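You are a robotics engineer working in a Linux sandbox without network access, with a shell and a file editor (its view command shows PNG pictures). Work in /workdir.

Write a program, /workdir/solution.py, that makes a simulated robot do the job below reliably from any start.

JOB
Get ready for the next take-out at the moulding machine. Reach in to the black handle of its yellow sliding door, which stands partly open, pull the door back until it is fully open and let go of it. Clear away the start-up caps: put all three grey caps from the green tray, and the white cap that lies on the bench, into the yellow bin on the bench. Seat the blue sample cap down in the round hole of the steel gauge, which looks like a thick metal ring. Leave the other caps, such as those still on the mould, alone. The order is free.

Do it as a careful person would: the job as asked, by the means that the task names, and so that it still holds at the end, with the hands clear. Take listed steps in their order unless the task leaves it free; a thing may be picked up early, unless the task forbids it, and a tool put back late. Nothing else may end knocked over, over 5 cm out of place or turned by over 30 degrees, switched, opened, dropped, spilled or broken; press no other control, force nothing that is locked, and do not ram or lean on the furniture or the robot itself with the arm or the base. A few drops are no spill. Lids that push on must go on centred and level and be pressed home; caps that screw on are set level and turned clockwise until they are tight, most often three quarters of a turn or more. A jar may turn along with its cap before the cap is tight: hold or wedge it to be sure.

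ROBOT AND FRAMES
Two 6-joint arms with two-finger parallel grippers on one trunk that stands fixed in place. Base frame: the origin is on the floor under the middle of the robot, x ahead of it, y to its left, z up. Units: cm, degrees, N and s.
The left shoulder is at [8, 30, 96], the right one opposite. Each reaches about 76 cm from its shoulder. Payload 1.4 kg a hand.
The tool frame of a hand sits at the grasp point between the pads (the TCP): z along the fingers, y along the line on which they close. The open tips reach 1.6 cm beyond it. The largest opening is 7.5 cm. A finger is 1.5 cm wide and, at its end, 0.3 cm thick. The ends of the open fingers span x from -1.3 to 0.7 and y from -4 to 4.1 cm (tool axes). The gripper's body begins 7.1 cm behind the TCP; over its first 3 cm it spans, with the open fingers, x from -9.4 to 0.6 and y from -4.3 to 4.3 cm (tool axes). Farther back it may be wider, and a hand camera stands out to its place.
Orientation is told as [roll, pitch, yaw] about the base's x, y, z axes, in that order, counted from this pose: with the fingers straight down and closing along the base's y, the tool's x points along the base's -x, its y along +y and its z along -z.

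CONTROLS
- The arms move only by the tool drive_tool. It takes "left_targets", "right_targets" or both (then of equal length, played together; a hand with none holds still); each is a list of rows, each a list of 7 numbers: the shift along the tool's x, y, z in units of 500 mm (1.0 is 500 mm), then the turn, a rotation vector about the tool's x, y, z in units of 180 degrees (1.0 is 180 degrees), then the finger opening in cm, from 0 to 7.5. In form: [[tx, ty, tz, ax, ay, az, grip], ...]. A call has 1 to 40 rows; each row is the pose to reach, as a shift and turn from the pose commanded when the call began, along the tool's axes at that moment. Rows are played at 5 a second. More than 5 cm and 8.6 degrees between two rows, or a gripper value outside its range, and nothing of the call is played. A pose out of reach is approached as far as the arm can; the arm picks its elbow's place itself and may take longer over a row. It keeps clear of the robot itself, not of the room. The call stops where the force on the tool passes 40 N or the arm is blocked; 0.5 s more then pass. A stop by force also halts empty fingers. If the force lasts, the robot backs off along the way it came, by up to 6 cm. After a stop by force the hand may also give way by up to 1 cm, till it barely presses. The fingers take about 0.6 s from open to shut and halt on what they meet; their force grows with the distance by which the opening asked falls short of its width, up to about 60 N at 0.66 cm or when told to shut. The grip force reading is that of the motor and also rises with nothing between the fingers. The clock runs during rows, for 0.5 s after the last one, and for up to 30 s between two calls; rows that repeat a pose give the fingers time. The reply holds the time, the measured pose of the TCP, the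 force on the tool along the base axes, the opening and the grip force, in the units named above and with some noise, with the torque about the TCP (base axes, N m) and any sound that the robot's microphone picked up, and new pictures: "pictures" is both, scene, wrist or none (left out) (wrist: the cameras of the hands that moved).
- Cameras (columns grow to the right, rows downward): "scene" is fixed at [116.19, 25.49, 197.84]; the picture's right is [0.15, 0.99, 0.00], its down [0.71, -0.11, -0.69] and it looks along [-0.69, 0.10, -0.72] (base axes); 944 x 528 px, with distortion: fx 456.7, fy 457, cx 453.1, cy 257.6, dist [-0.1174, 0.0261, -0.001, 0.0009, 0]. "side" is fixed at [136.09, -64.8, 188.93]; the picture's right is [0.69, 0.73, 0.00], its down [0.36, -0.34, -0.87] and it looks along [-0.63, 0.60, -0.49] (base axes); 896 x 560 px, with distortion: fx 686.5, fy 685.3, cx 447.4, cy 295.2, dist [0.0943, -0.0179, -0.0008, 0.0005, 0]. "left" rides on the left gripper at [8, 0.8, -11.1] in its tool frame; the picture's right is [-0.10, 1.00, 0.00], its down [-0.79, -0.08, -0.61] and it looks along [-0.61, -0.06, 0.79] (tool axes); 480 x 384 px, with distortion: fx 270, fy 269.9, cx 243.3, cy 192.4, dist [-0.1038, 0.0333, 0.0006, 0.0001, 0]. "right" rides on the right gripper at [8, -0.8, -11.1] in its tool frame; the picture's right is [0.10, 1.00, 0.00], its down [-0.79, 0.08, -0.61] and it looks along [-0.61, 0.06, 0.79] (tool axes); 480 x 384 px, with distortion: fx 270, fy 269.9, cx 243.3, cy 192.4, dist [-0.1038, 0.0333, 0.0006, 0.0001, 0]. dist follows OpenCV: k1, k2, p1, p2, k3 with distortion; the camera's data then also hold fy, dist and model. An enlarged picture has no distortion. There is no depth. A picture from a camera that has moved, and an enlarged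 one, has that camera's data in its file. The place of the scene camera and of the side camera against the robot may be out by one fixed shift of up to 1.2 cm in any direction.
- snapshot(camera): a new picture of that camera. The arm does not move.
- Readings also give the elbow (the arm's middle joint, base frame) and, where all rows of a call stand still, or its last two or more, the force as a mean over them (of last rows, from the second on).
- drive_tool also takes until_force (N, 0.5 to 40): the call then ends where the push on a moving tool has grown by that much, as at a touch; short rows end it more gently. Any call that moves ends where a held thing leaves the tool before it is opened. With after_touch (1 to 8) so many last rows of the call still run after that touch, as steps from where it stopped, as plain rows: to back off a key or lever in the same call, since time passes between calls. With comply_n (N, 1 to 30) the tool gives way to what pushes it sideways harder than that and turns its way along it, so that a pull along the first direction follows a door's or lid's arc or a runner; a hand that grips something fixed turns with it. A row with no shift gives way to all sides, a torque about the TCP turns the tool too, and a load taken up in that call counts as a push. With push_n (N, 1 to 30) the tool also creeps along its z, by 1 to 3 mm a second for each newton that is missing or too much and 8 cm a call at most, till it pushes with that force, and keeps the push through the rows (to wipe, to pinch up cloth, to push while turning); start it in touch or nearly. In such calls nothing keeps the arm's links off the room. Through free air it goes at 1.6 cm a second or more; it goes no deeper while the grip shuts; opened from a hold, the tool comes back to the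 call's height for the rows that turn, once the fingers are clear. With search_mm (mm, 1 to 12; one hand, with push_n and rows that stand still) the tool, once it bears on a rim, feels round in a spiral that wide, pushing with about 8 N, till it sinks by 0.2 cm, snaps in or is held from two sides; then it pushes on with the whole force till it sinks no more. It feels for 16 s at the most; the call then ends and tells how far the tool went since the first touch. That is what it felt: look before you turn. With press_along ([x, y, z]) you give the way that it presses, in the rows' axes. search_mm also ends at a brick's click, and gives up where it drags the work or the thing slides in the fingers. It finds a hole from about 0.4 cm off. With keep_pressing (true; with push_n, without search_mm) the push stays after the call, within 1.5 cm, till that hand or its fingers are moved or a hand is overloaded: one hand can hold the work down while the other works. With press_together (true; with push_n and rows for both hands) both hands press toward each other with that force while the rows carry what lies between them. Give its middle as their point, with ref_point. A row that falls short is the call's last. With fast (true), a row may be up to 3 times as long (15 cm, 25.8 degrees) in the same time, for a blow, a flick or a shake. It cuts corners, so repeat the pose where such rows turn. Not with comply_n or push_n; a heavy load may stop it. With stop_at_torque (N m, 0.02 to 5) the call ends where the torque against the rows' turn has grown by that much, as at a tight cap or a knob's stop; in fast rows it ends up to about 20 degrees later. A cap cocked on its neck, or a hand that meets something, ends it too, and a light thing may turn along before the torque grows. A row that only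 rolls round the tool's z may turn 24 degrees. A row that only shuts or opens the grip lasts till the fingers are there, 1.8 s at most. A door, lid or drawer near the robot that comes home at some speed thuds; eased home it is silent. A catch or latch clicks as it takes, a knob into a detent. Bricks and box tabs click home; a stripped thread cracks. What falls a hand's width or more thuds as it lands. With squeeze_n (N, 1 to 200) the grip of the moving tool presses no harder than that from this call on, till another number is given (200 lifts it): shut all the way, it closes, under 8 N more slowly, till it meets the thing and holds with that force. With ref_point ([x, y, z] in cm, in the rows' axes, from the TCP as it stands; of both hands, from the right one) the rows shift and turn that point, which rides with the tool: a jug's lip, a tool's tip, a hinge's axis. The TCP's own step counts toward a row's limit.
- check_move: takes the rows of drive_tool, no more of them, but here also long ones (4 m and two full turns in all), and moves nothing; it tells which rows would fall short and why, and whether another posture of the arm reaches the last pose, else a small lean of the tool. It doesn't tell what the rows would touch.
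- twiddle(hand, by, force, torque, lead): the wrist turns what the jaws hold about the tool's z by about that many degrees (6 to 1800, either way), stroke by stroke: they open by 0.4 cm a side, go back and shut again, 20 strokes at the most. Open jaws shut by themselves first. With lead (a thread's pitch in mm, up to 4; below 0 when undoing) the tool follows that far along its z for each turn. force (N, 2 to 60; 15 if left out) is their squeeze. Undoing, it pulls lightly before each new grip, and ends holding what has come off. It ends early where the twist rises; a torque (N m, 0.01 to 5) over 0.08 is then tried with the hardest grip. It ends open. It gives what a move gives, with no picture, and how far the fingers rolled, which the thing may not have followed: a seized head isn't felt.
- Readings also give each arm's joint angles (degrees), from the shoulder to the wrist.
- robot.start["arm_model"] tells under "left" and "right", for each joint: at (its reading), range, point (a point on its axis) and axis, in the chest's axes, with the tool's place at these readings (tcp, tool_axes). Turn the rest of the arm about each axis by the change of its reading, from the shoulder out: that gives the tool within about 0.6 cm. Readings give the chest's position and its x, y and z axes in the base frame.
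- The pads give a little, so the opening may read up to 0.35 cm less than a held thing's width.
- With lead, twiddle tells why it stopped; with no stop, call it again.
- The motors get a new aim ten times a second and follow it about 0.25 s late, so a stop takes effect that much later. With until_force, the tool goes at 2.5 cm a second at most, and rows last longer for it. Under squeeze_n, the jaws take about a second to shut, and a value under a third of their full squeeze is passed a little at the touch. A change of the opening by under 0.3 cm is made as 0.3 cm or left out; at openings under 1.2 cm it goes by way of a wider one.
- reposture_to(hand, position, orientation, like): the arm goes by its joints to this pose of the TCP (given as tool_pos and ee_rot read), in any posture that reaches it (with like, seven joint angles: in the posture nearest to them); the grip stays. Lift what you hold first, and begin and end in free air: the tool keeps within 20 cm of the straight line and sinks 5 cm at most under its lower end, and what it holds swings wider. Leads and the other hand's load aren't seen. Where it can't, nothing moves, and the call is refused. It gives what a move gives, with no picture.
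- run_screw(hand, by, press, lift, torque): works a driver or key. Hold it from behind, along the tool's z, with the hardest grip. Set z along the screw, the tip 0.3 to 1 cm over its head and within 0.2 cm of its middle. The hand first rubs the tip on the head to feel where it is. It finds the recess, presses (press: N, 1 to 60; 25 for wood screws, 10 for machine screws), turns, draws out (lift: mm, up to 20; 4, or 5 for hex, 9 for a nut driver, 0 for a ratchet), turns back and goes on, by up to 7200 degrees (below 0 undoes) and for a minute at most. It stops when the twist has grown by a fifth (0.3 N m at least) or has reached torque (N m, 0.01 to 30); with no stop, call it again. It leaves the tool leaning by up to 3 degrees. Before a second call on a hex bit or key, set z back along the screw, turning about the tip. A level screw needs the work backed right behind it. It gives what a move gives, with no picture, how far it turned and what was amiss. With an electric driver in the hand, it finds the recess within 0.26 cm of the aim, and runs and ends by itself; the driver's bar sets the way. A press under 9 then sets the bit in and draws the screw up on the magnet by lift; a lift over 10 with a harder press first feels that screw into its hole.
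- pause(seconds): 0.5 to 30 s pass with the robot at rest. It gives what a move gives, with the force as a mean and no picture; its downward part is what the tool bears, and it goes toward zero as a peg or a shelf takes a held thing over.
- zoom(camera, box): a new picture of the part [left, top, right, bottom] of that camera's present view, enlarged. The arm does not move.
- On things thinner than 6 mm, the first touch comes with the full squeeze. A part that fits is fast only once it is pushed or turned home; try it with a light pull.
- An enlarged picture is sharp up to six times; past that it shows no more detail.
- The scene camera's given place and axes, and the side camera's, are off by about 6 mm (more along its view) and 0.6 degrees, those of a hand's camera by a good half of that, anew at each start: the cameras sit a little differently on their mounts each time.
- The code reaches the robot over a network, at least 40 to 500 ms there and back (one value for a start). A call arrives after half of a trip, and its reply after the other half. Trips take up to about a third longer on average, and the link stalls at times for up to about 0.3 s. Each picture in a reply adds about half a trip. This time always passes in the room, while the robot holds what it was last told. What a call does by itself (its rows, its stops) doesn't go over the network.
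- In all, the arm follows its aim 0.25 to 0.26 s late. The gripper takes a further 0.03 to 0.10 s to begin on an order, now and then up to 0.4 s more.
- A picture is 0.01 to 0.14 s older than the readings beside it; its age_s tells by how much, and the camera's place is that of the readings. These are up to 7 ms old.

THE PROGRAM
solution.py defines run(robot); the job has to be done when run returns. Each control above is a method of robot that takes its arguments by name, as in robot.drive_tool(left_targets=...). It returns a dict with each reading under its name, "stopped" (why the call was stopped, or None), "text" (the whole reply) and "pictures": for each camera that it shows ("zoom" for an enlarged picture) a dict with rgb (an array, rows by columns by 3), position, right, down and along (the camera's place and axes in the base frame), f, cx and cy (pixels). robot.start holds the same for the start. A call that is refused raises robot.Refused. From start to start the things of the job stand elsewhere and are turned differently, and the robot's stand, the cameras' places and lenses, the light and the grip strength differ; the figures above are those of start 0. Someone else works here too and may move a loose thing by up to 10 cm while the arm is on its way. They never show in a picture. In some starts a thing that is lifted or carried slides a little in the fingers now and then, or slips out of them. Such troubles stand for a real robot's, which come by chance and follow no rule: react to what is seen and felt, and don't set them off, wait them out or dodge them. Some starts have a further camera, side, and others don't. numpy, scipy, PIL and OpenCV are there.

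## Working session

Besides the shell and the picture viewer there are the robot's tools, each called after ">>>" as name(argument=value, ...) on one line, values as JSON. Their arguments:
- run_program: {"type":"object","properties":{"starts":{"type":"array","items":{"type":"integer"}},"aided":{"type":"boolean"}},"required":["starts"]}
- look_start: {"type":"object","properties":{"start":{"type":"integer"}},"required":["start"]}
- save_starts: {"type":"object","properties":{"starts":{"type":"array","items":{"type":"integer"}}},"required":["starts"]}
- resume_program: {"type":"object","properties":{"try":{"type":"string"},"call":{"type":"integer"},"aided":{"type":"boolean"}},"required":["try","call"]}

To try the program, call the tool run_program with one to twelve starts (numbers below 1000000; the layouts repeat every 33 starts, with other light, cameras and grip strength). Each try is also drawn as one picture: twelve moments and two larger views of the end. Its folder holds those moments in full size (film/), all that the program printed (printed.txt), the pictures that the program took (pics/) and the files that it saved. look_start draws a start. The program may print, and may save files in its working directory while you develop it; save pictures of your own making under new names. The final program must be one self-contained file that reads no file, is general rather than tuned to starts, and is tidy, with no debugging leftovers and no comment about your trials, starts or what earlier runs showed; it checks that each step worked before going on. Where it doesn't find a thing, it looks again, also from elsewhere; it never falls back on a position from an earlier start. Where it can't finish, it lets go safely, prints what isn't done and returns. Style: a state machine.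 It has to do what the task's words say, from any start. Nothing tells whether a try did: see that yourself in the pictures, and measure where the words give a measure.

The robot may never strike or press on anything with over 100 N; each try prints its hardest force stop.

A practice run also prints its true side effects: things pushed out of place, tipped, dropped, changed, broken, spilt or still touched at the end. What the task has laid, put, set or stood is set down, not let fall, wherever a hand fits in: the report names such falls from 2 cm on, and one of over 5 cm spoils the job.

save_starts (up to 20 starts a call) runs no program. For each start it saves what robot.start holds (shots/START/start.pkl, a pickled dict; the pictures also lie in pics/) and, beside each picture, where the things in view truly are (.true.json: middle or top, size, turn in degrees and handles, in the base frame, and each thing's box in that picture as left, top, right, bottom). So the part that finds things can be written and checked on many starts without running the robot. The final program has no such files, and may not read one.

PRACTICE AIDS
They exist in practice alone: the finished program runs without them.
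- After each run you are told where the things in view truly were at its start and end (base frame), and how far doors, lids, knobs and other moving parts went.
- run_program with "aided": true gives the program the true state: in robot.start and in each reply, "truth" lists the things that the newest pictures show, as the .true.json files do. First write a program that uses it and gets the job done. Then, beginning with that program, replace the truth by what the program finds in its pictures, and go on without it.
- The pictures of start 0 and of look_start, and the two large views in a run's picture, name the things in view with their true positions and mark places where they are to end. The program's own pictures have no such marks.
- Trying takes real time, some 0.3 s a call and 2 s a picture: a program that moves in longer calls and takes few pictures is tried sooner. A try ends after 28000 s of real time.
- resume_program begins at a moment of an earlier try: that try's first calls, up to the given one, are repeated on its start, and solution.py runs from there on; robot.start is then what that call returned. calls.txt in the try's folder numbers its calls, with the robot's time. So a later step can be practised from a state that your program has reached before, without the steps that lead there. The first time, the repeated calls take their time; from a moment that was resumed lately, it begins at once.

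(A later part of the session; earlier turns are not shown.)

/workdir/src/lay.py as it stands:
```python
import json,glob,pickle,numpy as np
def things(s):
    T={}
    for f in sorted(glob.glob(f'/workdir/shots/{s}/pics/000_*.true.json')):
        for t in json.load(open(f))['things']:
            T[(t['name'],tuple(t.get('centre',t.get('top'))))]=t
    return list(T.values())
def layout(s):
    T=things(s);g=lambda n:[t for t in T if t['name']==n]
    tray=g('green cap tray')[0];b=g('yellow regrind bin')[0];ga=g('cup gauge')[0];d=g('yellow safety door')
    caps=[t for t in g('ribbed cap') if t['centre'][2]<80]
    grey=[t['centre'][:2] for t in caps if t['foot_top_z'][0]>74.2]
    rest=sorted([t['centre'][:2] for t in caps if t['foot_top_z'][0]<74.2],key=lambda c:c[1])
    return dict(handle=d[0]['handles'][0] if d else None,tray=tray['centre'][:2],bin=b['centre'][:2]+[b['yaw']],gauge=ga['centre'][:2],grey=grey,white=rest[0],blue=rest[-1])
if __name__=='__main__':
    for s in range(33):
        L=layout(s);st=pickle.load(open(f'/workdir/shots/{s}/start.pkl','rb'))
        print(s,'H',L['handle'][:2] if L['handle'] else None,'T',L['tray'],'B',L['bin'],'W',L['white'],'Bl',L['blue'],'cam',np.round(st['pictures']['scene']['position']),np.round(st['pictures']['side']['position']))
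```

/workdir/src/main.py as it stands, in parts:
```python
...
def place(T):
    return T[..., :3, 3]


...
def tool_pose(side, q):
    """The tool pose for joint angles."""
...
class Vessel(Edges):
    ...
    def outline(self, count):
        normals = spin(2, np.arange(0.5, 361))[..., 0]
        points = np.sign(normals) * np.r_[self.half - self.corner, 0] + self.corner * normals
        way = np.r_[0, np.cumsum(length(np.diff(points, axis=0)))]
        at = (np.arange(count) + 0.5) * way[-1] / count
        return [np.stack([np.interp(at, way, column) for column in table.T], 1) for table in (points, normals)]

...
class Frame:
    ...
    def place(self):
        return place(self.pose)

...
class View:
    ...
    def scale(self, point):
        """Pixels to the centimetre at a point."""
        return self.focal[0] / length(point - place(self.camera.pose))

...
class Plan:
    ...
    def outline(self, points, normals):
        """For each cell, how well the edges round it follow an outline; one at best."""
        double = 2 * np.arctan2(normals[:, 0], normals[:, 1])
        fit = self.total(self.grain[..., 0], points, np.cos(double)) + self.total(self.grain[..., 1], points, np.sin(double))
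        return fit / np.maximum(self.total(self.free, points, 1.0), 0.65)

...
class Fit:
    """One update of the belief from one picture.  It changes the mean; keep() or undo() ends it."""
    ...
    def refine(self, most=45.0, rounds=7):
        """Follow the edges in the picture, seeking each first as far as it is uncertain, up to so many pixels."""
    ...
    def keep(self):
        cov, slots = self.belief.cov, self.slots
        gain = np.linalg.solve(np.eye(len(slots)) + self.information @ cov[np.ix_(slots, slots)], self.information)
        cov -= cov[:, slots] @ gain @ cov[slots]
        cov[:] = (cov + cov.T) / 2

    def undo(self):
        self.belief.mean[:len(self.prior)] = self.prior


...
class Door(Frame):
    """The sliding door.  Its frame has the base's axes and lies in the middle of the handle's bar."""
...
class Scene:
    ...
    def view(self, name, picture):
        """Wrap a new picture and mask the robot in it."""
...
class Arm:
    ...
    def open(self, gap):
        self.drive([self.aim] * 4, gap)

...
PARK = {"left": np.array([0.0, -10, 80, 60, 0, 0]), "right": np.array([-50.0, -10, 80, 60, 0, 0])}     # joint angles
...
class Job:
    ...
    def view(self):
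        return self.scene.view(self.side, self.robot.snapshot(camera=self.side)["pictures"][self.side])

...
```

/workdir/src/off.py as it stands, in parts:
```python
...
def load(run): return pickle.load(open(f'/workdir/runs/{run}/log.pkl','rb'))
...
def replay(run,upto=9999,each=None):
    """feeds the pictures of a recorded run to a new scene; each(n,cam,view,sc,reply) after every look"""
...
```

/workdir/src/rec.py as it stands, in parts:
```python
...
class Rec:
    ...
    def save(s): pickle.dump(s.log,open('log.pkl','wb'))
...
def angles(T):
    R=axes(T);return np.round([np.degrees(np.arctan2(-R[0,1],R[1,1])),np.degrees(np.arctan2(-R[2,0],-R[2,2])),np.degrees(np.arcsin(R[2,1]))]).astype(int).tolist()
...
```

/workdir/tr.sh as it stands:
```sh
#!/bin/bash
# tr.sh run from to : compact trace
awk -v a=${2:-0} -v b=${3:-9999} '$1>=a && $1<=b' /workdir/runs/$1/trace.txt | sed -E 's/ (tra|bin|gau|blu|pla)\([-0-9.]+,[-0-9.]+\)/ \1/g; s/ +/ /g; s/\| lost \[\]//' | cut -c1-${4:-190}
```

```bash
cd /workdir; cat mont.py; python3 -c "
from PIL import Image
ims=[Image.open(f'runs/026_start124/pics/{n}_left.png') for n in ('142','144','152','201')]
W=Image.new('RGB',(960,768))
for i,im in enumerate(ims): W.paste(im,((i%2)*480,(i//2)*384))
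W.save('v/d124.png')"; cat /tmp/sol_full.py; cat src/off.py | head -80
```

```text
import cv2,numpy as np,sys
def mont(files,out,cols,w=None,labels=None):
    ims=[cv2.imread(f) if isinstance(f,str) else f for f in files]
    w=w or max(i.shape[1] for i in ims)
    ims=[cv2.resize(i,(w,int(i.shape[0]*w/i.shape[1])),interpolation=cv2.INTER_AREA if i.shape[1]>w else cv2.INTER_CUBIC) for i in ims]
    h=max(i.shape[0] for i in ims)
    ims=[np.vstack([i,np.zeros((h-i.shape[0],w,3),np.uint8)]) for i in ims]
    for k,(i,f) in enumerate(zip(ims,files)):
        lab=labels[k] if labels else (f.split('/')[-1][:-4] if isinstance(f,str) else str(k))
        cv2.putText(i,lab,(4,16),0,0.5,(0,0,255),1)
    while len(ims)%cols: ims.append(ims[0]*0)
    cv2.imwrite(out,np.vstack([np.hstack(ims[i:i+cols]) for i in range(0,len(ims),cols)]))
if __name__=='__main__':
    mont(sys.argv[4:],sys.argv[1],int(sys.argv[2]),int(sys.argv[3]))
import sys; sys.path.insert(0,'/workdir/src')
from rec import traced
def run(robot): traced(robot)
import sys,pickle,time,types; sys.path.insert(0,'/workdir/src')
import numpy as np,cv2,main
from main import *
from lay import layout
from mont import mont
from rec import draw,angles
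np.set_printoptions(precision=2,suppress=True,linewidth=170,sign=' ')
def arms_of(st): return {h:Arm(types.SimpleNamespace(start=st),h) for h in SIDES}
def errors(sc,L):
    true={'tray':[L['tray']],'bin':[L['bin'][:2]],'gauge':[L['gauge']],'blue':[L['blue']],'plain':L['grey']+[L['white']]}
    out=[];E=[]
    for k,P in true.items():
        got=[t.place[:2] for t in sc.all(k)]
        for p in P:
            e=min([g-p for g in got],key=np.linalg.norm,default=np.array([99,99.]))
            if length(e)>3.5: out.append('MISS '+k)
            else:E.append(e)
        out+=['FALSE %s %s'%(k,g) for g in got if min(length(g-np.array(P)))>3.5]
    E=np.array(E) if E else np.zeros((1,2))
    return out,E.mean(0),length(E-E.mean(0)).max()
def load(run): return pickle.load(open(f'/workdir/runs/{run}/log.pkl','rb'))
def start(s): return pickle.load(open(f'/workdir/shots/{s}/start.pkl','rb'))
def true_scene(s):
    st=start(s);arms=arms_of(st);sc=Scene(st,arms);L=layout(s)
    for h in SIDES: arms[h].joints=PARK[h];arms[h].pose=tool_pose(h,PARK[h])
    sc.door.reset(pose(L['handle']))
    sc.add('tray',pose((*L['tray'],74)));sc.add('bin',pose((*L['bin'][:2],74),spin(2,L['bin'][2])));sc.add('gauge',pose((*L['gauge'],74)))
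    sc.add('blue',pose((*L['blue'],74)))
    for c in L['grey']+[L['white']]: sc.add('plain',pose((*c,74)))
    for t in sc.things:t.witnesses={1,2}
    return sc
def replay(run,upto=9999,each=None):
    """feeds the pictures of a recorded run to a new scene; each(n,cam,view,sc,reply) after every look"""
    log=load(run);st=log[0][2];arms=arms_of(st);sc=Scene(st,arms)
    for cam,p in sorted(st['pictures'].items(),key=lambda i:i[0] in SIDES):
        v=sc.view(cam,p);sc.observe(v)
    hs=None
    for n,(name,kw,r) in enumerate(log):
        if n==0: continue
        if n>upto: break
        h=next((s for s in SIDES if s+'_targets' in kw),kw.get('hand'))
        if h and 'left_tool_pos' in r:
            arms[h].read(r);g=arms[h].gap;H=sc.hands[h].pose
            if name=='drive_tool':
                cmd=kw[h+'_targets'][-1][6]
                if sc.held and h==hs and cmd>0:
                    c=sc.let_go(h);b=sc.one('bin')
                    if b and b.holds(c.place) and c.kind=='plain': sc.leave_in_bin(c,c.place)
                elif 'squeeze_n' in kw and H[2,3]<85 and (.1<g<1.4 or 4.8<g<6.2) and not sc.held:
                    c=min([t for t in sc.things if t.shape is CAP and t.kind!='binned'],key=lambda t:length(t.place-place(H))+9*t.lost)
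                    a=carry(inverse(H),c.place[None])[0,1];sc.take(c,h,0 if g>3 else 2.75*np.sign(a));hs=h
        for cam,p in r.get('pictures',{}).items():
            cam=kw['camera'] if cam=='zoom' else cam
            if n==upto: return sc,cam,p,r
            v=sc.view(cam,p)
            if cam in SIDES and sc.hands[cam].pose[2,3]>108 and sc.hands[cam].pose[2,2]>-.55:
                if sc.door.observe(v):
                    for t in sc.things:t.lost|=t.place[1]>sc.door.wall-2
            else:
                sc.observe(v)
                if each: each(n,cam,v,sc,r)
    return sc
NAMES={'tray':'green cap tray','bin':'yellow regrind bin','gauge':'cup gauge'}
def true_of(t,truth): return min([x for x in truth if x['name']==NAMES.get(t.kind,'ribbed cap')],key=lambda x:length(np.array(x['centre'])-t.place),default=None)
```

View /workdir/v/d124.png

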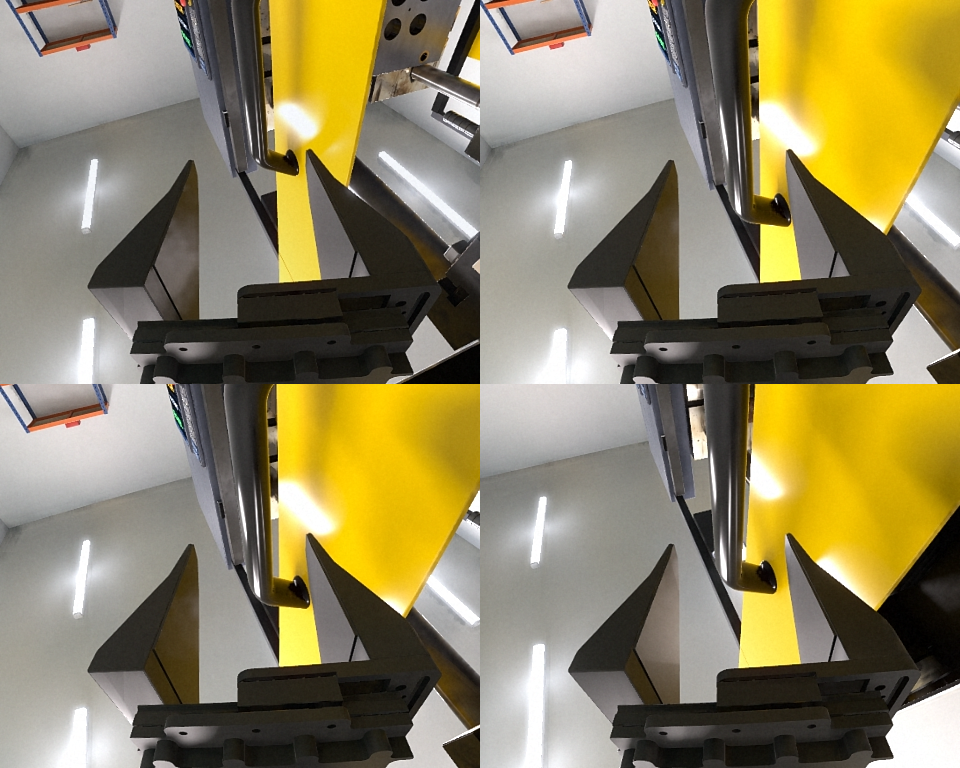

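```bash
cd /workdir; export OMP_NUM_THREADS=1 OPENBLAS_NUM_THREADS=1; cat > /tmp/d1.py <<'E'
import sys; sys.path.insert(0,'/workdir/src')
from off import *
import main
old=Fit.keep; 
def fit(self, view):
    f = Fit(view, [self])
    for reach in (2.5, 1.0):
        self.shape = self.outline(place(view.camera.pose) - self.place)
        f.refine(reach * view.scale(self.place), 4)
    good = f.quality[self] > 0.68 and f.share[self] > 0.25
    print('  fit q %.2f share %.2f n %d'%(f.quality[self],f.share[self],len(self.shape.points)),self.place,angles(view.camera.parent.pose) if 0 else '')
    f.keep() if good else f.undo()
    return good
Door.fit=fit
replay(sys.argv[1])
E
python3 /tmp/d1.py 026_start124; python3 /tmp/d1.py 026_start108; python3 /tmp/d1.py 026_start101; grep -h " door " runs/026_*/trace.txt | awk '{print $4, $NF, $(NF-1), $(NF-2)}' | tr '\n' ';'
```

```text
  fit q 0.81 share 0.58 n 140 [  73.67   39.41  122.42] 
  fit q 0.79 share 0.33 n 147 [  74.24   39.86  121.49] 
  fit q 0.82 share 0.25 n 146 [  74.24   39.8   121.42] 
  fit q 0.78 share 0.25 n 146 [  74.23   39.8   121.68] 
  fit q 0.90 share 0.52 n 140 [  74.11   39.73  122.04] 
  fit q 0.80 share 0.32 n 148 [  74.28   39.85  121.58] 
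  fit q 0.82 share 0.25 n 146 [  74.26   39.78  121.61] 
  fit q 0.69 share 0.47 n 141 [  74.28   39.63  121.6 ] 
  fit q 0.81 share 0.62 n 141 [  74.61   40.18  121.83] 
  fit q 0.81 share 0.34 n 147 [  74.07   40.04  122.1 ] 
  fit q 0.82 share 0.29 n 145 [  74.     39.93  121.47] 
  fit q 0.61 share 0.49 n 142 [  73.28   42.22  121.46] 
  fit q 0.83 share 0.29 n 146 [  42.16   39.54  121.55] 
  fit q 0.89 share 0.50 n 177 [  55.21   50.25  122.01] 
  fit q 0.89 share 0.36 n 176 [  54.82   50.17  122.2 ] 
  fit q 0.90 share 0.28 n 169 [  54.54   50.24  122.25] 
  fit q 0.28 share 0.36 n 144 [  54.97   49.13  122.38] 
  fit q 0.89 share 0.28 n 166 [  22.51   50.23  121.59] 
True 0] 66, [43,;True -1] 86, [56,;True 0] 85, [55,;True 4] 87, [48,;True -1] 66, [42,;True 0] 103, [18,;True 0] 102, [18,;True 0] 105, [17,;True 0] 65, [42,;True 0] 89, [61,;True 0] 89, [61,;True -2] 90, [51,;True 2] 65, [42,;True 0] 97, [18,;False -1] 98, [18,;True 0] 65, [42,;True 0] 99, [18,;True 0] 99, [18,;False -5] 104, [19,;the 5.99 gap 120.94];the 5.99 gap 120.84];the 5.99 gap 120.81];the 5.99 gap 120.86];the 5.99 gap 120.72];the 5.99 gap 120.72];the 5.99 gap 120.77];the 5.99 gap 120.71];the 5.99 gap ];the 5.99 gap 120.91];the 5.99 gap 120.87];True 1] 65, [42,;True -1] 86, [56,;True 0] 85, [56,;True 3] 86, [48,;True 0] 65, [42,;True -1] 104, [18,;True 0] 103, [18,;True -3] 107, [16,;True 0] 65, [42,;True -1] 90, [60,;True 0] 89, [60,;True 0] 90, [53,;True 3] 64, [41,;True 1] 97, [18,;True 0] 98, [18,;True 3] 100, [18,;True 1] 65, [42,;True 0] 104, [51,;True 0] 104, [51,;True -2] 105, [43,;True 0] 65, [42,;True 0] 102, [18,;True 0] 102, [18,;True -4] 105, [17,;True 1] 65, [42,;True 0] 100, [18,;True 0] 100, [18,;True 2] 101, [19,;True 0] 65, [42,;True -1] 104, [51,;True 0] 103, [50,;True -2]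 106, [43,;
```

```bash
cd /workdir; cat parts/4_scene* parts/5_arm*; cat src/rec.py
```

```text
# ----------------------------------------------------------------------------- what is where

GOOD_FIT, SURE_FIT = 0.58, 0.7          # enough to follow a thing, and enough to believe in a new one
CAP_SPACING = 4.8                       # two caps that seem closer than this do not stand side by side
SHAPES = {"tray": TRAY, "bin": BIN, "gauge": GAUGE}
BALL = np.vstack([np.eye(3), -np.eye(3), block((-0.6, 0.6), (-0.6, 0.6), (-0.6, 0.6))])


class Find(NamedTuple):
    """Where a shape appears in a picture, whether that is sure, and how well it fits."""
    pose: np.ndarray
    sure: bool
    score: float


class Scene:
    """The things on the bench and the true poses of hands and cameras, as the pictures show them."""

    def __init__(self, start, arms):
        self.belief, self.arms, self.things, self.held = Belief(), arms, [], None
        self.door = Door(self.belief)
        self.hands = {side: Hand(self.belief, arms[side]) for side in SIDES}
        self.cameras = {}
        for name, picture in start["pictures"].items():
            if name in SIDES:
                mount = inverse(arms[name].pose) @ camera_pose(picture)
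                self.cameras[name] = Frame(self.belief, mount, 0.3, 0.35, parent=self.hands[name])
            else:
                self.cameras[name] = Frame(self.belief, camera_pose(picture), 0.9, 0.5)
        self.trial = Thing(self.belief, "trial", CAP, pose())
        self.calibrated, self.most_in_bin = set(), 0
        self.decoys = []        # places where a close look has shown no cap, whatever the fixed cameras see there

    def all(self, kind):
        return [thing for thing in self.things if thing.kind == kind and not thing.lost]

    def one(self, kind):
        return next(iter(self.all(kind)), None)

    def standing(self):
        return [thing for thing in self.things if not thing.lost]

    def floor_at(self, point):
        """The height at which a cap stands at this place."""
        under = [thing for thing in self.all("tray") + self.all("bin") + self.all("gauge")
                 if thing.holds(point, -thing.shape.wall - 1.0)]
        return BENCH + (under[0].shape.floor if under else 0.0)

    def perched(self, point):
        """Whether a cap at this place would be in or on the gauge or on a wall, so that its height and tilt are open."""
        return any(thing.shape.aside(carry(inverse(thing.pose), point[None]))[0] < CAP.corner - 0.6
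                   for thing in self.all("tray") + self.all("gauge"))

    def sample_rise(self):
        """How far the blue cap stands above the floor of the gauge's hole; infinite unless it is in the hole."""
        gauge, blue = self.one("gauge"), self.one("blue")
        if not (gauge and blue and length((blue.place - gauge.place)[:2]) < 0.6 and tilt(blue.pose) < 7):
            return np.inf
        rise = blue.place[2] - gauge.place[2] - GAUGE.floor
        return rise if rise < GAUGE.height - GAUGE.floor - 0.5 else np.inf

    def view(self, name, picture):
        """Wrap a new picture and mask the robot in it."""
        view = View(picture, self.cameras[name])
        if name in SIDES:
            self.arms[name].note(camera_pose(picture) @ inverse(self.cameras[name].nominal))
            self.hands[name].forget_play()
            if name not in self.calibrated and "dist" in picture:
                self.calibrate(name, view)
        for side, hand in self.hands.items():
            for part in hand_parts(hand.arm.gap, camera=side != name):
                view.hide(carry(hand.pose, part), 0.2 if side == name else 1.5)
            if side != name:
                for centre, radius in zip(hand.links_at(hand.arm.joints), LINK_RADIUS):
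                    view.hide(centre + radius * BALL, 1.0)
        return view

    def calibrate(self, side, view):
        """Find how the camera sits on the hand, from the outlines of the fingers."""
        self.trial.kind, self.trial.shape = "fingers", finger_edges(self.arms[side].gap)
        self.trial.reset(pose(), parent=self.hands[side])
        fit = Fit(view, [self.trial]).refine(18)
        if fit.quality[self.trial] > 0.65:
            fit.keep()
            self.calibrated.add(side)
        else:
            fit.undo()

    def observe(self, view, focus=None):
        """Update everything from a view.  The place of the thing in focus is taken from this view alone."""
        eye = view.camera.pose
        area = np.array(WORK_AREA)
        if view.camera.parent:
            reach = min(45.0, 3.2 * (eye[2, 3] - BENCH))
            area = np.clip(np.repeat(place(eye)[:2], 2) + reach * np.array([-1, 1, -1, 1]),
                           np.repeat(area[0::2], 2), np.repeat(area[1::2], 2))
        area[3] = min(area[3], self.door.wall - 2)
        for thing in self.things:
            thing.seen = False
        if self.held:
            self.observe_held(view)
        if focus:
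            focus.loosen((0.7, 0.7, 0), (0, 0, 0 if focus.shape.round else 2))
        self.observe_boxes(view, area)
        if min(area[1] - area[0], area[3] - area[2]) > 10:
            self.observe_rounds(view, area)

    def observe_held(self, view):
        """Fit the cap in the hand, which may have slid there, and then mask it."""
        cap = self.held
        if view.camera.parent is cap.parent:
            cap.loosen((0.3, 0.1, 0.3), (4, 8, 0))
            fit = Fit(view, [cap]).refine(20)
            cap.seen = fit.quality[cap] > GOOD_FIT and fit.share[cap] > 0.3
            fit.keep() if cap.seen else fit.undo()
        view.hide(carry(cap.pose, CAP_POINTS), 0.15 if cap.seen else 0.8)

    def observe_boxes(self, view, area):
        sightings = {}
        for kind, shape in (("tray", TRAY), ("bin", BIN)):
            if view.camera.pose[2, 3] > BENCH + shape.height + 14 and (T := find_box(view, shape, COLOURS[kind], area)) is not None:
                self.claim(view, kind, [T], sightings)
        self.absorb(view, sightings, self.all("tray") + self.all("bin"))

    def claim(self, view, kind, guesses, sightings):
        """Take the best find at rough poses for the only thing of its kind, unless that plainly stands elsewhere."""
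        finds = [self.confirm(view, kind, T) for T in guesses + [thing.pose for thing in self.all(kind)]]
        find = max(filter(None, finds), key=lambda find: find.score, default=None)
        thing = next((thing for thing in self.things if thing.kind == kind), None)
        if find and find.sure and not thing:
            thing = self.add(kind, find.pose)
        if find and thing and length(thing.place - place(find.pose)) < (3.5 if not find.sure else 99 if thing.lost else 15):
            flipped = axes(find.pose)[:, 0] @ axes(thing.pose)[:, 0] < 0
            sightings[thing] = find._replace(pose=find.pose @ pose(axes=spin(2, 180 * flipped)))

    def observe_rounds(self, view, area):
        gauges, caps = find_rounds(view, area)
        sightings, finds, binned, taken = {}, [], [], [] if view.camera.parent else list(self.decoys)
        gauges = [xy for xy in gauges if not any(box.holds((*xy, 0), 2.0) for box in self.all("tray") + self.all("bin"))]
        self.claim(view, "gauge", [pose((*xy, BENCH)) for xy in gauges[:3]], sightings)
        rings = [place(find.pose) for find in sightings.values()] or [gauge.place for gauge in self.all("gauge")]
        caps = [pose((*xy, self.floor_at((*xy, 0)))) for xy in caps] + [cap.pose for cap in self.all("plain") + self.all("blue")]
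        caps = [self.confirm(view, cap_colour(view, T) or "plain", T) for T in caps + [pose(at + GAUGE.floor * UP) for at in rings]]
        for find in sorted(filter(None, caps), key=lambda find: -find.score):
            at, colour = place(find.pose), cap_colour(view, find.pose)
            if colour and all(length(at - other) > CAP_SPACING for other in taken + rings * (colour == "plain")):
                taken.append(at)
                if colour == "plain" and any(box.holds(at) for box in self.all("bin")):
                    binned.append(at)
                else:
                    finds.append((colour, find))
        self.pair_caps(view, finds, sightings)
        self.absorb(view, sightings, self.all("gauge") + self.all("plain") + self.all("blue"))
        self.note_binned(binned)

    def pair_caps(self, view, finds, sightings):
        """Tell which known cap each find is: the one at its place, else one that has left its place, else a new one."""
        def at_its_place(cap, colour, find):
            return length(cap.place - place(find.pose)) < 2.8

        def has_left(cap, colour, find):
            return cap.kind == colour and find.sure and (
                cap.lost or length(cap.place - place(find.pose)) < 15 and self.in_plain_sight(view, cap))

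        for matches in (at_its_place, has_left):
            while pairs := [(length(cap.place - place(find.pose)), k, n)
                            for k, (colour, find) in enumerate(finds) for n, cap in enumerate(self.things)
                            if cap.kind in ("plain", "blue") and cap not in sightings and matches(cap, colour, find)]:
                _, k, n = min(pairs)
                colour, sightings[self.things[n]] = finds.pop(k)
                if colour == "blue":            # glare can hide the blue, but nothing feigns it
                    self.things[n].kind = colour
        for colour, find in finds:
            if find.sure:
                sightings[self.add(colour, find.pose)] = find

    def note_binned(self, places):
        """Move the caps known to be in the bin to where caps are seen there."""
        caps = self.all("binned")
        self.most_in_bin = max(self.most_in_bin, len(places))
        while places and caps:
            _, k, n = min((length(cap.place - at), k, n) for k, at in enumerate(places) for n, cap in enumerate(caps))
            self.leave_in_bin(caps.pop(n), places.pop(k))
        for at in places:
            self.leave_in_bin(self.add("binned", pose(at)), at)

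    def leave_in_bin(self, cap, at):
        """A cap is in the bin at this place.  Caps that overlap there are taken to be piled in the order they came."""
        box, earlier = self.one("bin"), []
        cap.kind, cap.lost = "binned", False
        for each in self.all("binned"):
            xy = (at if each is cap else each.place)[:2]
            tops = [under[2] + CAP.height for under in earlier if length(under[:2] - xy) < CAP_SPACING]
            earlier.append(np.r_[xy, max(tops, default=BENCH + BIN.floor)])
            each.reset(inverse(box.pose) @ pose(earlier[-1]), parent=box)

    def take(self, cap, side, aside):
        """A hand has shut on a cap, which now lies so far aside along the closing line."""
        hand = self.hands[side].pose
        own = inverse(hand) @ pose(cap.place, spin(2, np.degrees(np.arctan2(-hand[0, 1], hand[1, 1]))))
        own[1, 3] = aside
        cap.reset(own, parent=self.hands[side])
        self.things.remove(cap)
        self.held = cap

    def let_go(self, side):
        """The cap has left the hand; it is expected right below."""
        cap, self.held = self.held, None
        middle = carry(self.hands[side].pose @ cap.own, MIDDLE)[0]
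        self.things.append(cap)
        self.put(cap, pose(middle), 1.0)
        return cap

    def add(self, kind, T):
        thing = Thing(self.belief, kind, SHAPES.get(kind, CAP), T)
        self.things.append(thing)
        self.put(thing, T, 3.0)
        return thing

    def put(self, thing, T, spread):
        """Forget where a thing was: it stands at about this pose."""
        heading = 0.0 if thing.shape.round else np.degrees(np.arctan2(T[1, 0], T[0, 0]))
        height = self.floor_at(place(T)) if thing.shape is CAP else BENCH
        thing.reset(pose((T[0, 3], T[1, 3], height), spin(2, heading)),
                    (spread, spread, 0.05), (0, 0, 0 if thing.shape.round else 3 * spread))
        if thing.shape is CAP and self.perched(place(T)):
            thing.loosen((0, 0, 1.2), (10, 10, 0))
        thing.lost = False

    def in_plain_sight(self, view, thing):
        """Whether this view would surely show the thing at its place."""
        sight = place(view.camera.pose) - thing.place - thing.shape.height * UP
        rim = visible_edges(view, thing, self.standing())[thing.shape.kinds == RIM]
        return sight[2] > 0.35 * length(sight) and rim.mean() > (0.75 if thing.shape.round else 0.45)

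    def confirm(self, view, kind, T):
        """Fit a thing of this kind to the edges near a rough pose; None if it does not fit."""
        shape = SHAPES.get(kind, CAP)
        sight = place(view.camera.pose) - place(T) - shape.height * UP
        if sight[2] < 0.27 * length(sight):
            return None
        self.trial.kind, self.trial.shape = kind, shape
        self.trial.reset(T, (1.0, 1.0, 0.15), (0, 0, 0 if shape.round else 3))
        if shape is CAP and self.perched(place(T)):
            self.trial.loosen((0, 0, 1.2), (10, 10, 0))
        reach = np.clip((0.3 if shape.round else 0.8) * view.scale(place(T)), 1, 12)
        others = [thing for thing in self.standing() if thing.shape is not shape and thing.shape.height >= shape.height]
        fit = Fit(view, [self.trial], others).refine(reach, 4)
        seen = inverse(view.camera.pose) @ self.trial.pose
        fit.undo()
        quality, share = fit.quality[self.trial], fit.share[self.trial] / (1.0 if shape.round else 0.7)
        if quality < GOOD_FIT or share < 0.45:
            return None
        sure = quality > SURE_FIT and share > 0.7 and sight[2] > 0.5 * length(sight)
        return Find(view.camera.pose @ seen, sure, quality + 0.5 * fit.footing[self.trial])

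    def absorb(self, view, sightings, expected):
        """Fit the sighted things, and the others expected in view, all together with the camera."""
        fresh = set()
        for thing, find in list(sightings.items()):
            fit = Fit(view, [thing]).seed({thing: find.pose})
            moved = fit.surprise() > 16
            fit.undo()
            if thing.lost or moved and find.sure:
                self.put(thing, find.pose, 3.0)
                fresh.add(thing)
            elif moved:
                del sightings[thing]
        things = list(sightings) + [thing for thing in expected if thing not in sightings]
        while things:
            fit = Fit(view, things, self.standing())
            seeds = {thing: find.pose for thing, find in sightings.items() if thing in things}
            fit = fit.seed(seeds).refine(5, 5) if seeds else fit.refine(25)
            poor = [thing for thing in things if fit.quality[thing] < GOOD_FIT or fit.share[thing] < 0.2]
            if not any(fit.share[thing] for thing in poor):
                fit.keep()
                things = [thing for thing in things if thing not in poor]
                break
            fit.undo()
            for thing in poor:
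                if thing in sightings and sightings[thing].sure and thing not in fresh:
                    self.put(thing, sightings[thing].pose, 3.0)
                    fresh.add(thing)
                else:
                    things.remove(thing)
        for thing in things:
            thing.seen = True
            thing.witnesses.add(view.camera)
        for thing in expected:
            if not thing.seen and thing not in sightings and self.in_plain_sight(view, thing):
                thing.lost = True


# ----------------------------------------------------------------------------- driving an arm

FRICTION_LAG = np.array([0.15, 0.65, 0.48, 0.25, 0.35, 0.27])     # degrees by which each joint trails its aim
STIFFNESS = np.array([80.0, 80.0, 80.0, 11.0, 11.0, 11.0])        # of each joint, in N m per radian


class Arm:
    """One arm: its readings, and moves along joint paths that make up for the joints' friction."""

    def __init__(self, robot, side):
        self.robot, self.side = robot, side
        self.read(robot.start)
        self.aim, self.aim_known, self.grip = self.pose, False, float(np.clip(self.gap, 0, WIDEST))
        self.lag, self.bias = FRICTION_LAG.copy(), np.zeros(6)

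    def read(self, reply):
        self.reply, side = reply, self.side
        turned = Rotation.from_euler("xyz", reply[f"{side}_ee_rot"], degrees=True).as_matrix()
        self.gap, self.force = reply[f"{side}_finger_gap"], np.array(reply[f"{side}_wrist_force"])
        read = reply[f"{side}_joint angles"]
        sign = -1 if side == "left" else 1
        self.joints = np.array([sign * read[0], read[1], read[3], read[4], sign * (90 - read[5]), sign * read[6]])
        self.note(pose(reply[f"{side}_tool_pos"], turned @ FINGERS_DOWN))

    def note(self, T):
        """Take a newly read pose, which tells the joints' angles more finely than their own readings."""
        fine = solve_arm(self.side, T)
        self.pose, self.joints = T, fine if np.abs(fine - self.joints).max() < 1.5 else self.joints

    def anchor(self):
        """In free air, command the present pose outright, so that the aim is known exactly again."""
        astray = length(place(self.aim) - place(self.pose)) > 2.5 or length(turn_between(self.aim, self.pose)) > 0.1
        if astray or not self.aim_known:
            reply, side, here = self.reply, self.side, self.pose
            try:
                self.read(self.robot.reposture_to(hand=side, position=list(reply[f"{side}_tool_pos"]),
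                                                  orientation=list(reply[f"{side}_ee_rot"]),
                                                  like=list(reply[f"{side}_joint angles"])))
                self.aim, self.aim_known = here, True
            except self.robot.Refused:
                pass

    def drive(self, aims, grip=None, **options):
        """Play one row for each aim; tells whether all were played."""
        self.grip = self.grip if grip is None else grip
        for first in range(0, len(aims), 40):
            part = np.array(aims[first:first + 40])
            rows = np.c_[place(inverse(self.aim) @ part) / 50, turn_between(self.aim, part) / np.pi,
                         np.full(len(part), self.grip)]
            self.read(self.robot.drive_tool(**{f"{self.side}_targets": rows.tolist()}, **options))
            if self.reply["stopped"]:
                self.aim, self.aim_known = self.pose, False
                return False
            self.aim = part[-1]
        return True

    def follow(self, legs, step=3.0, grip=None, free=True):
        """Go along legs (joint paths), easing in and out of each, by at most step cm a row."""
        path = [self.joints]
        for leg in legs:
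            leg = np.vstack([path[-1], leg])
            poses = tool_pose(self.side, leg)
            way = np.r_[0, np.cumsum(np.maximum(length(np.diff(place(poses), axis=0)) / step,
                                                length(turn_between(poses[:-1], poses[1:])) / 0.1) + 1e-6)]
            shares = np.linspace(0, 1, int(1.3 * way[-1]) + 2)[1:]
            shares = (shares + shares ** 2 * (3 - 2 * shares)) / 2
            path += list(np.stack([np.interp(shares * way[-1], way, column) for column in leg.T], 1))
        sense, joints = np.zeros(6), []
        for before, after in zip(path, path[1:]):
            sense = np.clip(sense + (after - before) / 0.12, -1, 1)
            joints.append(np.clip(after + self.bias + sense * self.lag, JOINT_LOW - 1, JOINT_HIGH + 1))
        aims = list(tool_pose(self.side, np.array(joints)))
        ease = length(place(aims[0]) - place(self.aim)) / 4 + length(turn_between(self.aim, aims[0])) / 0.13
        aims = list(between(self.aim, aims[0], np.linspace(0, 1, int(ease) + 2)[1:-1])) + aims if ease > 1 else aims
        done = self.drive(aims + aims[-1:], grip)
        if done and free and self.aim_known:
            short = np.clip(path[-1] - self.joints, -0.5, 0.5) * (np.abs(sense) == 1)
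            self.bias = np.clip(self.bias + 0.15 * short, -0.6, 0.6)
            self.lag = np.clip(self.lag + 0.15 * short * sense, 0.3 * FRICTION_LAG, 2 * FRICTION_LAG)
        return done

    def relax(self):
        """Take the aim back to where the hand is, so that it no longer presses on anything."""
        way = length(place(self.pose) - place(self.aim)) / 0.6 + length(turn_between(self.aim, self.pose)) / 0.03
        self.drive(list(between(self.aim, self.pose, np.linspace(0, 1, int(way) + 2)[1:])))

    def open(self, gap):
        self.drive([self.aim] * 4, gap)

    def shut(self, squeeze):
        self.drive([self.aim] * 5, 0.0, squeeze_n=squeeze)
import pickle,time,numpy as np,cv2,main
from main import *
class Rec:
    """development wrapper that records every call"""
    def __init__(s,robot): s.robot=robot;s.start=robot.start;s.Refused=robot.Refused;s.log=[('start',{},robot.start)];s.n=0;s.truth={};s.keep(robot.start);s.f=open('trace.txt','w');s.t=0
    def keep(s,r):
        if r.get('truth'): s.truth=r['truth']
    def __getattr__(s,name):
        def call(**kw):
            s.n+=1;r=getattr(s.robot,name)(**kw);s.log.append((name,kw,r));s.keep(r);s.t=r.get('time',s.t)
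            if r.get('stopped') or 'push_n' in kw: s.say('   !',r.get('stopped'),r['text'][:r['text'].find('time')][:300].replace('\n',' '))
            return r
        return call
    def say(s,*a): print('%3d %5.0f'%(s.n,s.t),*a,file=s.f,flush=True)
    def save(s): pickle.dump(s.log,open('log.pkl','wb'))
def draw(view,sc,k=1):
    im=cv2.resize((view.image*(0.6+0.4*view.free[...,None])).astype(np.uint8)[...,::-1],None,fx=k,fy=k,interpolation=cv2.INTER_CUBIC)
    for t in sc.things+([sc.held] if sc.held else []):
        ok=visible_edges(view,t,sc.standing()) if t is not sc.held else t.shape.kinds==RIM
        col=(255,0,255) if t.lost else (0,0,255) if t.seen else (0,200,255)
        if ok.any():
          for u in (view.project(carry(t.pose,t.shape.points[ok]))+.5)*k-.5: cv2.circle(im,tuple((u*8).astype(int).tolist()),8,col,-1,cv2.LINE_AA,3)
    return im
def angles(T):
    R=axes(T);return np.round([np.degrees(np.arctan2(-R[0,1],R[1,1])),np.degrees(np.arctan2(-R[2,0],-R[2,2])),np.degrees(np.arcsin(R[2,1]))]).astype(int).tolist()
def traced(robot,Base=None):
    import os;os.makedirs('ov',exist_ok=True)
    np.set_printoptions(precision=2,suppress=True,linewidth=200)
    rec=Rec(robot);job=(Base or Job)(rec);sc=job.scene;O=sc.observe
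    def observe(view,focus=None):
        t=time.process_time();O(view,focus);cv2.imwrite('ov/%03d%s.jpg'%(rec.n,'' if rec.n else '_%d'%len(os.listdir('ov'))),draw(view,sc))
        tr=[np.array(x['centre']) for x in rec.truth if x['name'] in('ribbed cap','cup gauge','green cap tray','yellow regrind bin')]
        def d(th):
            e=min([(th.place-c)[:2] for c in tr],key=length,default=None)
            return '%s%s(%.1f,%.1f)'%(th.kind[:3],'*' if th is focus else '',*th.place[:2])+('' if e is None or th is not focus else 'err(%.2f,%.2f)'%tuple(e))
        rec.say('   look',' '.join(d(th) for th in sc.things if th.seen),'| lost',[th.kind for th in sc.things if th.lost],'inbin',sc.most_in_bin,
            *(['held',sc.held.seen,np.round(carry(sc.held.own,MIDDLE)[0],2),'tilt %.0f'%tilt(sc.held.pose)] if sc.held else []))
        ga,bl=sc.one('gauge'),sc.held if sc.held and sc.held.kind=='blue' else sc.one('blue')
        if ga and bl and length(ga.place-bl.place)<8:
            tg=[x for x in rec.truth if x['name']=='cup gauge'];tb=[x for x in rec.truth if x['name']=='ribbed cap']
            tb=min(tb,key=lambda x:length(np.array(x['centre'])-bl.place),default=None)
            rec.say('      blue-gauge',carry(bl.pose,MIDDLE)[0]-ga.place-(0,0,1.7),'tilt %.1f'%tilt(bl.pose),'true',np.array(tb['centre'])-tg[0]['centre']-(0,0,.7) if tg and tb else None,tb and tb.get('tilt'),'gauge',tg[0]['centre'] if tg else None,'F',job.arm.force)
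    sc.observe=observe
    DO=sc.door.observe
    def dobs(view):
        was=sc.door.place;ok=DO(view);tr=[x['handles'][0] for x in rec.truth if x['name']=='yellow safety door']
        rec.say('   door',ok,'was',was,'now',sc.door.place,'true',tr,'hand',place(job.hand),angles(job.hand));return ok
    sc.door.observe=dobs
    def wrap(name):
        f=getattr(job,name)
        def g(*a,**k):
            if name not in('release','take'):rec.say(name,job.side)
            else: rec.say('  ',name,job.side,place(job.hand),angles(job.hand),'gap',job.arm.gap,*([ 'cap z %.2f tilt %.0f'%(carry(job.hand@job.held,MIDDLE)[0,2],tilt(job.hand@job.held))] if sc.held else []))
            try: return f(*a,**k)
            except (Setback,robot.Refused) as e:
                if name not in('release','take'):rec.say('SETBACK',e,place(job.hand),'gap',job.arm.gap)
                raise
        g.__name__=name;setattr(job,name,g)
    for n in 'find_start_up_cap free_sample find_door recover inspect finish pick_start_up_cap pick_sample deliver set_aside lower_cap offer_sample insert_sample check_sample press_sample grip_handle pull_door release'.split():
        if hasattr(job,n):wrap(n)
    t=time.time()
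    try: job.run()
    finally: rec.say('end, real %.0f s cpu %.0f'%(time.time()-t,time.process_time()));rec.save()
```

```bash
cd /workdir; grep -n "SETBACK" runs/026_*/trace.txt | grep -v "cannot follow" | cut -c1-170; echo; grep -n "pick_sample" runs/026_start141/trace.txt; n=$(grep "pick_sample" runs/026_start141/trace.txt | head -1 | awk '{print $1}'); ./tr.sh 026_start141 $n $((n+75)) 210
```

```text
runs/026_start124/trace.txt:56: 92   270 SETBACK the cap does not go into the hole [68.5  25.55 78.74] gap 5.63
runs/026_start124/trace.txt:76:114   315 SETBACK the handle is not to be seen [ 67.18  37.51 120.13] gap 6.02
runs/026_start124/trace.txt:85:167   389 SETBACK the door has not stayed at its stop [ 35.34  37.75 120.94] gap 5.99
runs/026_start141/trace.txt:55: 88   248 SETBACK the hand is held back [ 25.95 -55.56 112.56] gap 1.52
runs/026_start141/trace.txt:71:111   298 SETBACK the cap does not go into the hole [72.01 25.74 78.88] gap 5.62
runs/026_start141/trace.txt:82:122   323 SETBACK the cap does not go into the hole [72.51 26.16 78.92] gap 5.62
runs/026_start141/trace.txt:93:134   351 SETBACK the cap does not go into the hole [73.02 27.04 78.95] gap 5.62
runs/026_start157/trace.txt:20: 26    75 SETBACK no grasp for the cap where it is now [57.54  3.3  80.64] gap 2.21
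runs/026_start161/trace.txt:37: 61   198 SETBACK the cap is no longer at its place [48.93 -0.55 88.71] gap 2.18
runs/026_start174/trace.txt:53: 88   270 SETBACK the hand is held back [ 26.73 -55.47 112.76] gap 1.51

54: 87   240 pick_sample right
57: 90   253 pick_sample right
98:141   370 pick_sample left
 87 240 look bin  inbin 1
 87 240 find_start_up_cap right
 87 240 pick_sample right
 88 248 SETBACK the hand is held back [ 25.95 -55.56 112.56] gap 1.52
 88 248 recover right
 90 253 pick_sample right
 93 256 look tra bin gau blu  inbin 2
 94 256 look tra bin gau blu  inbin 4
 96 263 look tra gau blu*(54.7,36.1)err(-0.04,-0.14)  inbin 4
 98 269 look gau blu*(54.7,36.0)err(-0.03,-0.16)  inbin 4
101 277 offer_sample left
103 281 look tra gau*(72.3,25.8)err(0.10,-0.19)  inbin 4 held True [0.8 0.02 1.58] tilt 13
105 284 look tra gau*(72.2,25.9)err(0.00,-0.12)  inbin 4 held True [0.84 0.05 1.55] tilt 18
105 284 blue-gauge [-0.07 -0.63 5.86] tilt 17.9 true [ 0.1 -0.6 5.8] 18 gauge [72.2, 26.0, 75.0] F [-7. -0.1 1.3]
105 284 insert_sample left
107 287 look tra gau*(72.2,25.9)err(0.01,-0.10)  inbin 4 held True [0.86 0.08 1.52] tilt 18
107 287 blue-gauge [ 0.06 -0.23 3.34] tilt 17.9 true [ 0.3 -0.3 3.3] 18 gauge [72.2, 26.0, 75.0] F [ 1.3 -0.4 2.3]
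111 298 look tra gau*(72.6,25.9)err(0.00,-0.13)  inbin 4 held True [0.85 0.07 1.55] tilt 1
111 298 blue-gauge [ 0. -0.06 1.54] tilt 1.3 true [ 0.1 -0.1 1.5] 1 gauge [72.5, 26.1, 75.0] F [-0.7 0.2 6.3]
111 298 SETBACK the cap does not go into the hole [72.01 25.74 78.88] gap 5.62
111 298 recover left
113 305 offer_sample left
115 307 look tra gau*(72.6,26.0)err(0.08,-0.12)  inbin 4 held True [0.86 0.06 1.5 ] tilt 14
117 310 look tra gau*(72.6,25.9)err(0.09,-0.16)  inbin 4 held True [0.86 0.06 1.5 ] tilt 17
117 310 blue-gauge [-0. 0.53 5.72] tilt 17.5 true [0.2 0.5 5.7] 18 gauge [72.5, 26.1, 75.0] F [-4.9 0. 2.4]
117 310 insert_sample left
119 313 look tra gau*(72.6,25.9)err(0.09,-0.15)  inbin 4 held True [0.91 0.04 1.43] tilt 18
119 313 blue-gauge [0.12 0.34 3.42] tilt 18.0 true [0.4 0.3 3.4] 18 gauge [72.5, 26.1, 75.0] F [3.5 0. 1.8]
122 323 look tra gau*(72.8,25.9)err(0.08,-0.03)  inbin 4 held True [0.92 0.02 1.41] tilt 1
122 323 blue-gauge [0.19 0.23 1.62] tilt 0.9 true [0.5 0.2 1.6] 2 gauge [72.7, 25.9, 75.0] F [-9.9 -0.1 7.5]
122 323 SETBACK the cap does not go into the hole [72.51 26.16 78.92] gap 5.62
122 323 recover left
124 330 offer_sample left
126 332 look tra gau*(72.8,25.8)err(0.13,-0.14)  inbin 4 held True [0.87 0.05 1.5 ] tilt 13
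128 336 look tra gau*(72.8,25.8)err(0.11,-0.11)  inbin 4 held True [0.88 0.06 1.48] tilt 18
128 336 blue-gauge [ 0.07 -0.56 5.96] tilt 17.9 true [ 0.3 -0.6 5.9] 18 gauge [72.7, 25.9, 75.0] F [-1.8 -0.4 1.5]
128 336 insert_sample left
130 339 look tra gau*(72.8,25.8)err(0.06,-0.10)  inbin 4 held True [0.9 0.08 1.45] tilt 18
130 339 blue-gauge [ 0.2 -0.26 3.51] tilt 18.3 true [ 0.5 -0.3 3.5] 19 gauge [72.7, 25.9, 75.0] F [ 0.3 -0.2 1.5]
134 351 look tra gau*(73.2,27.3)err(0.11,-0.28)  inbin 4 held True [0.93 0.1 1.41] tilt 2
134 351 blue-gauge [ 0.28 -0.11 1.65] tilt 1.9 true [ 0.5 -0.1 1.6] 3 gauge [73.1, 27.6, 75.0] F [-2.8 1.8 6.3]
134 351 SETBACK the cap does not go into the hole [73.02 27.04 78.95] gap 5.62
134 351 recover left
136 358 set_aside left
138 362 look tra bin gau  inbin 4 held True [0.9 0.09 1.46] tilt 0
139 366 release left [60.32 11.67 77.46] [-18, 48, -1] gap 5.62 cap z 75.81 tilt 0
141 370 pick_sample left
143 372 look tra bin gau blu*(61.2,11.6)err(-0.02,-0.04)  inbin 4
145 376 look tra gau blu*(61.3,11.5)err(0.15,-0.10)  inbin 4
148 385 offer_sample left
150 387 look tra gau*(73.2,27.4)err(0.08,-0.15)  inbin 4 held True [0.86 0.01 1.45] tilt 12
152 391 look tra gau*(73.2,27.5)err(0.09,-0.14)  inbin 4 held True [0.91 0.02 1.38] tilt 18
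152 391 blue-gauge [0.15 0.49 6. ] tilt 17.9 true [0.3 0.5 6. ] 18 gauge [73.1, 27.6, 75.0] F [-14.1 3. 2.2]
152 391 insert_sample left
154 394 look tra gau*(73.2,27.5)err(0.07,-0.12)  inbin 4 held True [0.95 0.02 1.32] tilt 18
154 394 blue-gauge [-0.02 0.35 3.26] tilt 17.6 true [0.2 0.4 3.2] 18 gauge [73.1, 27.6, 75.0] F [-1.7 1.3 3.3]
157 404 look tra gau*(73.1,27.2)err(-0.25,0.30)  inbin 4 held True [0.95 0.04 1.33] tilt 0
157 404 blue-gauge [ 0.1 -0.01 0.45] tilt 0.2 true [0. 0. 0.4] 1 gauge [73.4, 26.9, 75.0] F [-4.2 -1.1 4.7]
158 407 release left [72.88 27.11 77.87] [-9, 47, 0] gap 5.62 cap z 76.27 tilt 0
160 412 check_sample left
161 412 look tra gau*(73.3,27.0)err(-0.12,0.06) blu  inbin 4
161 412 blue-gauge [ 0.14 -0.08 0.1 ] tilt 0.9 true [0. 0. 0.1] 0 gauge [73.4, 26.9, 75.0] F [ 8.9 0.6 -2.1]
```

```bash
cd /workdir; export OMP_NUM_THREADS=1 OPENBLAS_NUM_THREADS=1; cat > /tmp/d2.py <<'E'
import sys; sys.path.insert(0,'/workdir/src')
from off import *
log=load(sys.argv[1])
print(place(tool_pose('right',PARK['right'])))
for n in range(int(sys.argv[2]),int(sys.argv[3])):
    name,kw,r=log[n]
    print(n,name,{k:(len(v) if 'targets' in k else v) for k,v in kw.items()},r.get('stopped'))
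    if 'right_tool_pos' in r: print('   ',r['right_tool_pos'],r['right_joint angles'],r['right_wrist_force'],r['right_elbow'], '|',r['text'][:r['text'].find('time')][:300])
E
python3 /tmp/d2.py 026_start141 84 93; python3 /tmp/d2.py 026_start174 86 92; ls runs/026_start141/film; sed -n 85,95p runs/026_start141/calls.txt | cut -c1-200
```

```text
[ 27.83 -56.02 117.2 ]
84 drive_tool {'right_targets': 17} None
    [73.14, -20.47, 84.08] [10.1, 69.2, 0.0, 41.7, 17.9, 93.2, -20.2] [11.6, 1.9, 3.5] [32.28, -25.31, 105.4] | 
85 drive_tool {'right_targets': 4} None
    [73.33, -20.47, 84.41] [10.1, 69.0, 0.0, 41.8, 17.2, 93.2, -20.3] [0.5, 0.0, 0.0] [32.2, -25.3, 105.49] | 
86 drive_tool {'right_targets': 18} None
    [72.12, -20.56, 95.92] [10.3, 50.5, 0.0, 58.3, 8.9, 93.5, -20.5] [8.5, 0.7, 0.7] [27.98, -26.0, 112.78] | 
87 snapshot {'camera': 'right'} None
88 drive_tool {'right_targets': 31} None
    [25.15, -56.3, 113.67] [-58.0, -19.0, 0.0, 97.5, 49.0, 81.4, -2.4] [1.2, -0.7, 1.0] [2.51, -24.41, 121.0] | 
89 drive_tool {'right_targets': 10} None
    [22.93, -56.64, 109.6] [-66.0, -24.9, 0.0, 112.2, 39.4, 72.8, -3.8] [1.3, -2.0, 3.4] [2.3, -21.68, 119.88] | 
90 drive_tool {'right_targets': 4} None
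    [22.89, -56.64, 109.61] [-66.3, -24.9, 0.0, 112.2, 39.4, 72.4, -4.2] [1.1, -1.4, 2.5] [2.3, -21.69, 119.98] | 
91 reposture_to {'hand': 'right', 'position': [22.89, -56.64, 109.61], 'orientation': [12.0, -54.4, -59.4], 'like': [-66.3, -24.9, 0.0, 112.2, 39.4, 72.4, -4.2]} None
    [22.92, -56.63, 109.59] [-66.2, -24.9, 0.0, 112.2, 39.4, 72.5, -4.2] [0.8, -1.0, -0.6] [2.3, -21.69, 119.98] | 
92 drive_tool {'right_targets': 5} None
    [27.9, -56.07, 116.97] [-50.0, -9.6, 0.0, 80.0, 60.2, 90.0, 0.1] [-0.5, 1.1, -3.7] [4.5, -28.1, 121.99] | 
[ 27.83 -56.02 117.2 ]
86 drive_tool {'right_targets': 19} None
    [74.12, -17.6, 95.35] [6.1, 55.9, 0.0, 54.8, 0.7, 68.3, -15.8] [7.2, 1.5, -0.5] [29.7, -27.4, 110.81] | 
87 snapshot {'camera': 'right'} None
88 drive_tool {'right_targets': 33} None
    [25.69, -56.66, 114.04] [-57.3, -17.4, 0.0, 95.4, 49.6, 81.9, -2.3] [2.4, -2.5, 3.0] [2.79, -25.11, 121.2] | 
89 drive_tool {'right_targets': 9} None
    [23.98, -57.41, 110.4] [-64.3, -21.2, 0.0, 107.6, 41.1, 73.8, -4.2] [2.1, -2.5, 4.2] [2.71, -23.22, 120.62] | 
90 drive_tool {'right_targets': 4} None
    [24.01, -57.39, 110.38] [-64.2, -21.2, 0.0, 107.6, 41.1, 73.9, -4.1] [0.5, -2.3, 1.6] [2.71, -23.22, 120.62] | 
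91 reposture_to {'hand': 'right', 'position': [24.01, -57.39, 110.38], 'orientation': [10.8, -53.5, -57.5], 'like': [-64.2, -21.2, 0.0, 107.6, 41.1, 73.9, -4.1]} None
    [24.02, -57.39, 110.32] [-64.2, -21.2, 0.0, 107.7, 41.0, 73.9, -4.1] [0.4, 0.4, -0.8] [2.71, -23.22, 120.62] | 
00_0s.png
01_31s.png
02_50s.png
03_85s.png
04_106s.png
05_149s.png
06_186s.png
07_234s.png
08_277s.png
09_351s.png
10_412s.png
11_487s.png
85 235.9 s drive_tool
86 240.3 s drive_tool
87 240.5 s snapshot
88 248.3 s drive_tool
89 251.0 s drive_tool
90 252.8 s drive_tool
91 253.7 s reposture_to
92 255.5 s drive_tool
93 255.7 s zoom
94 257.4 s zoom
95 262.6 s drive_tool
```

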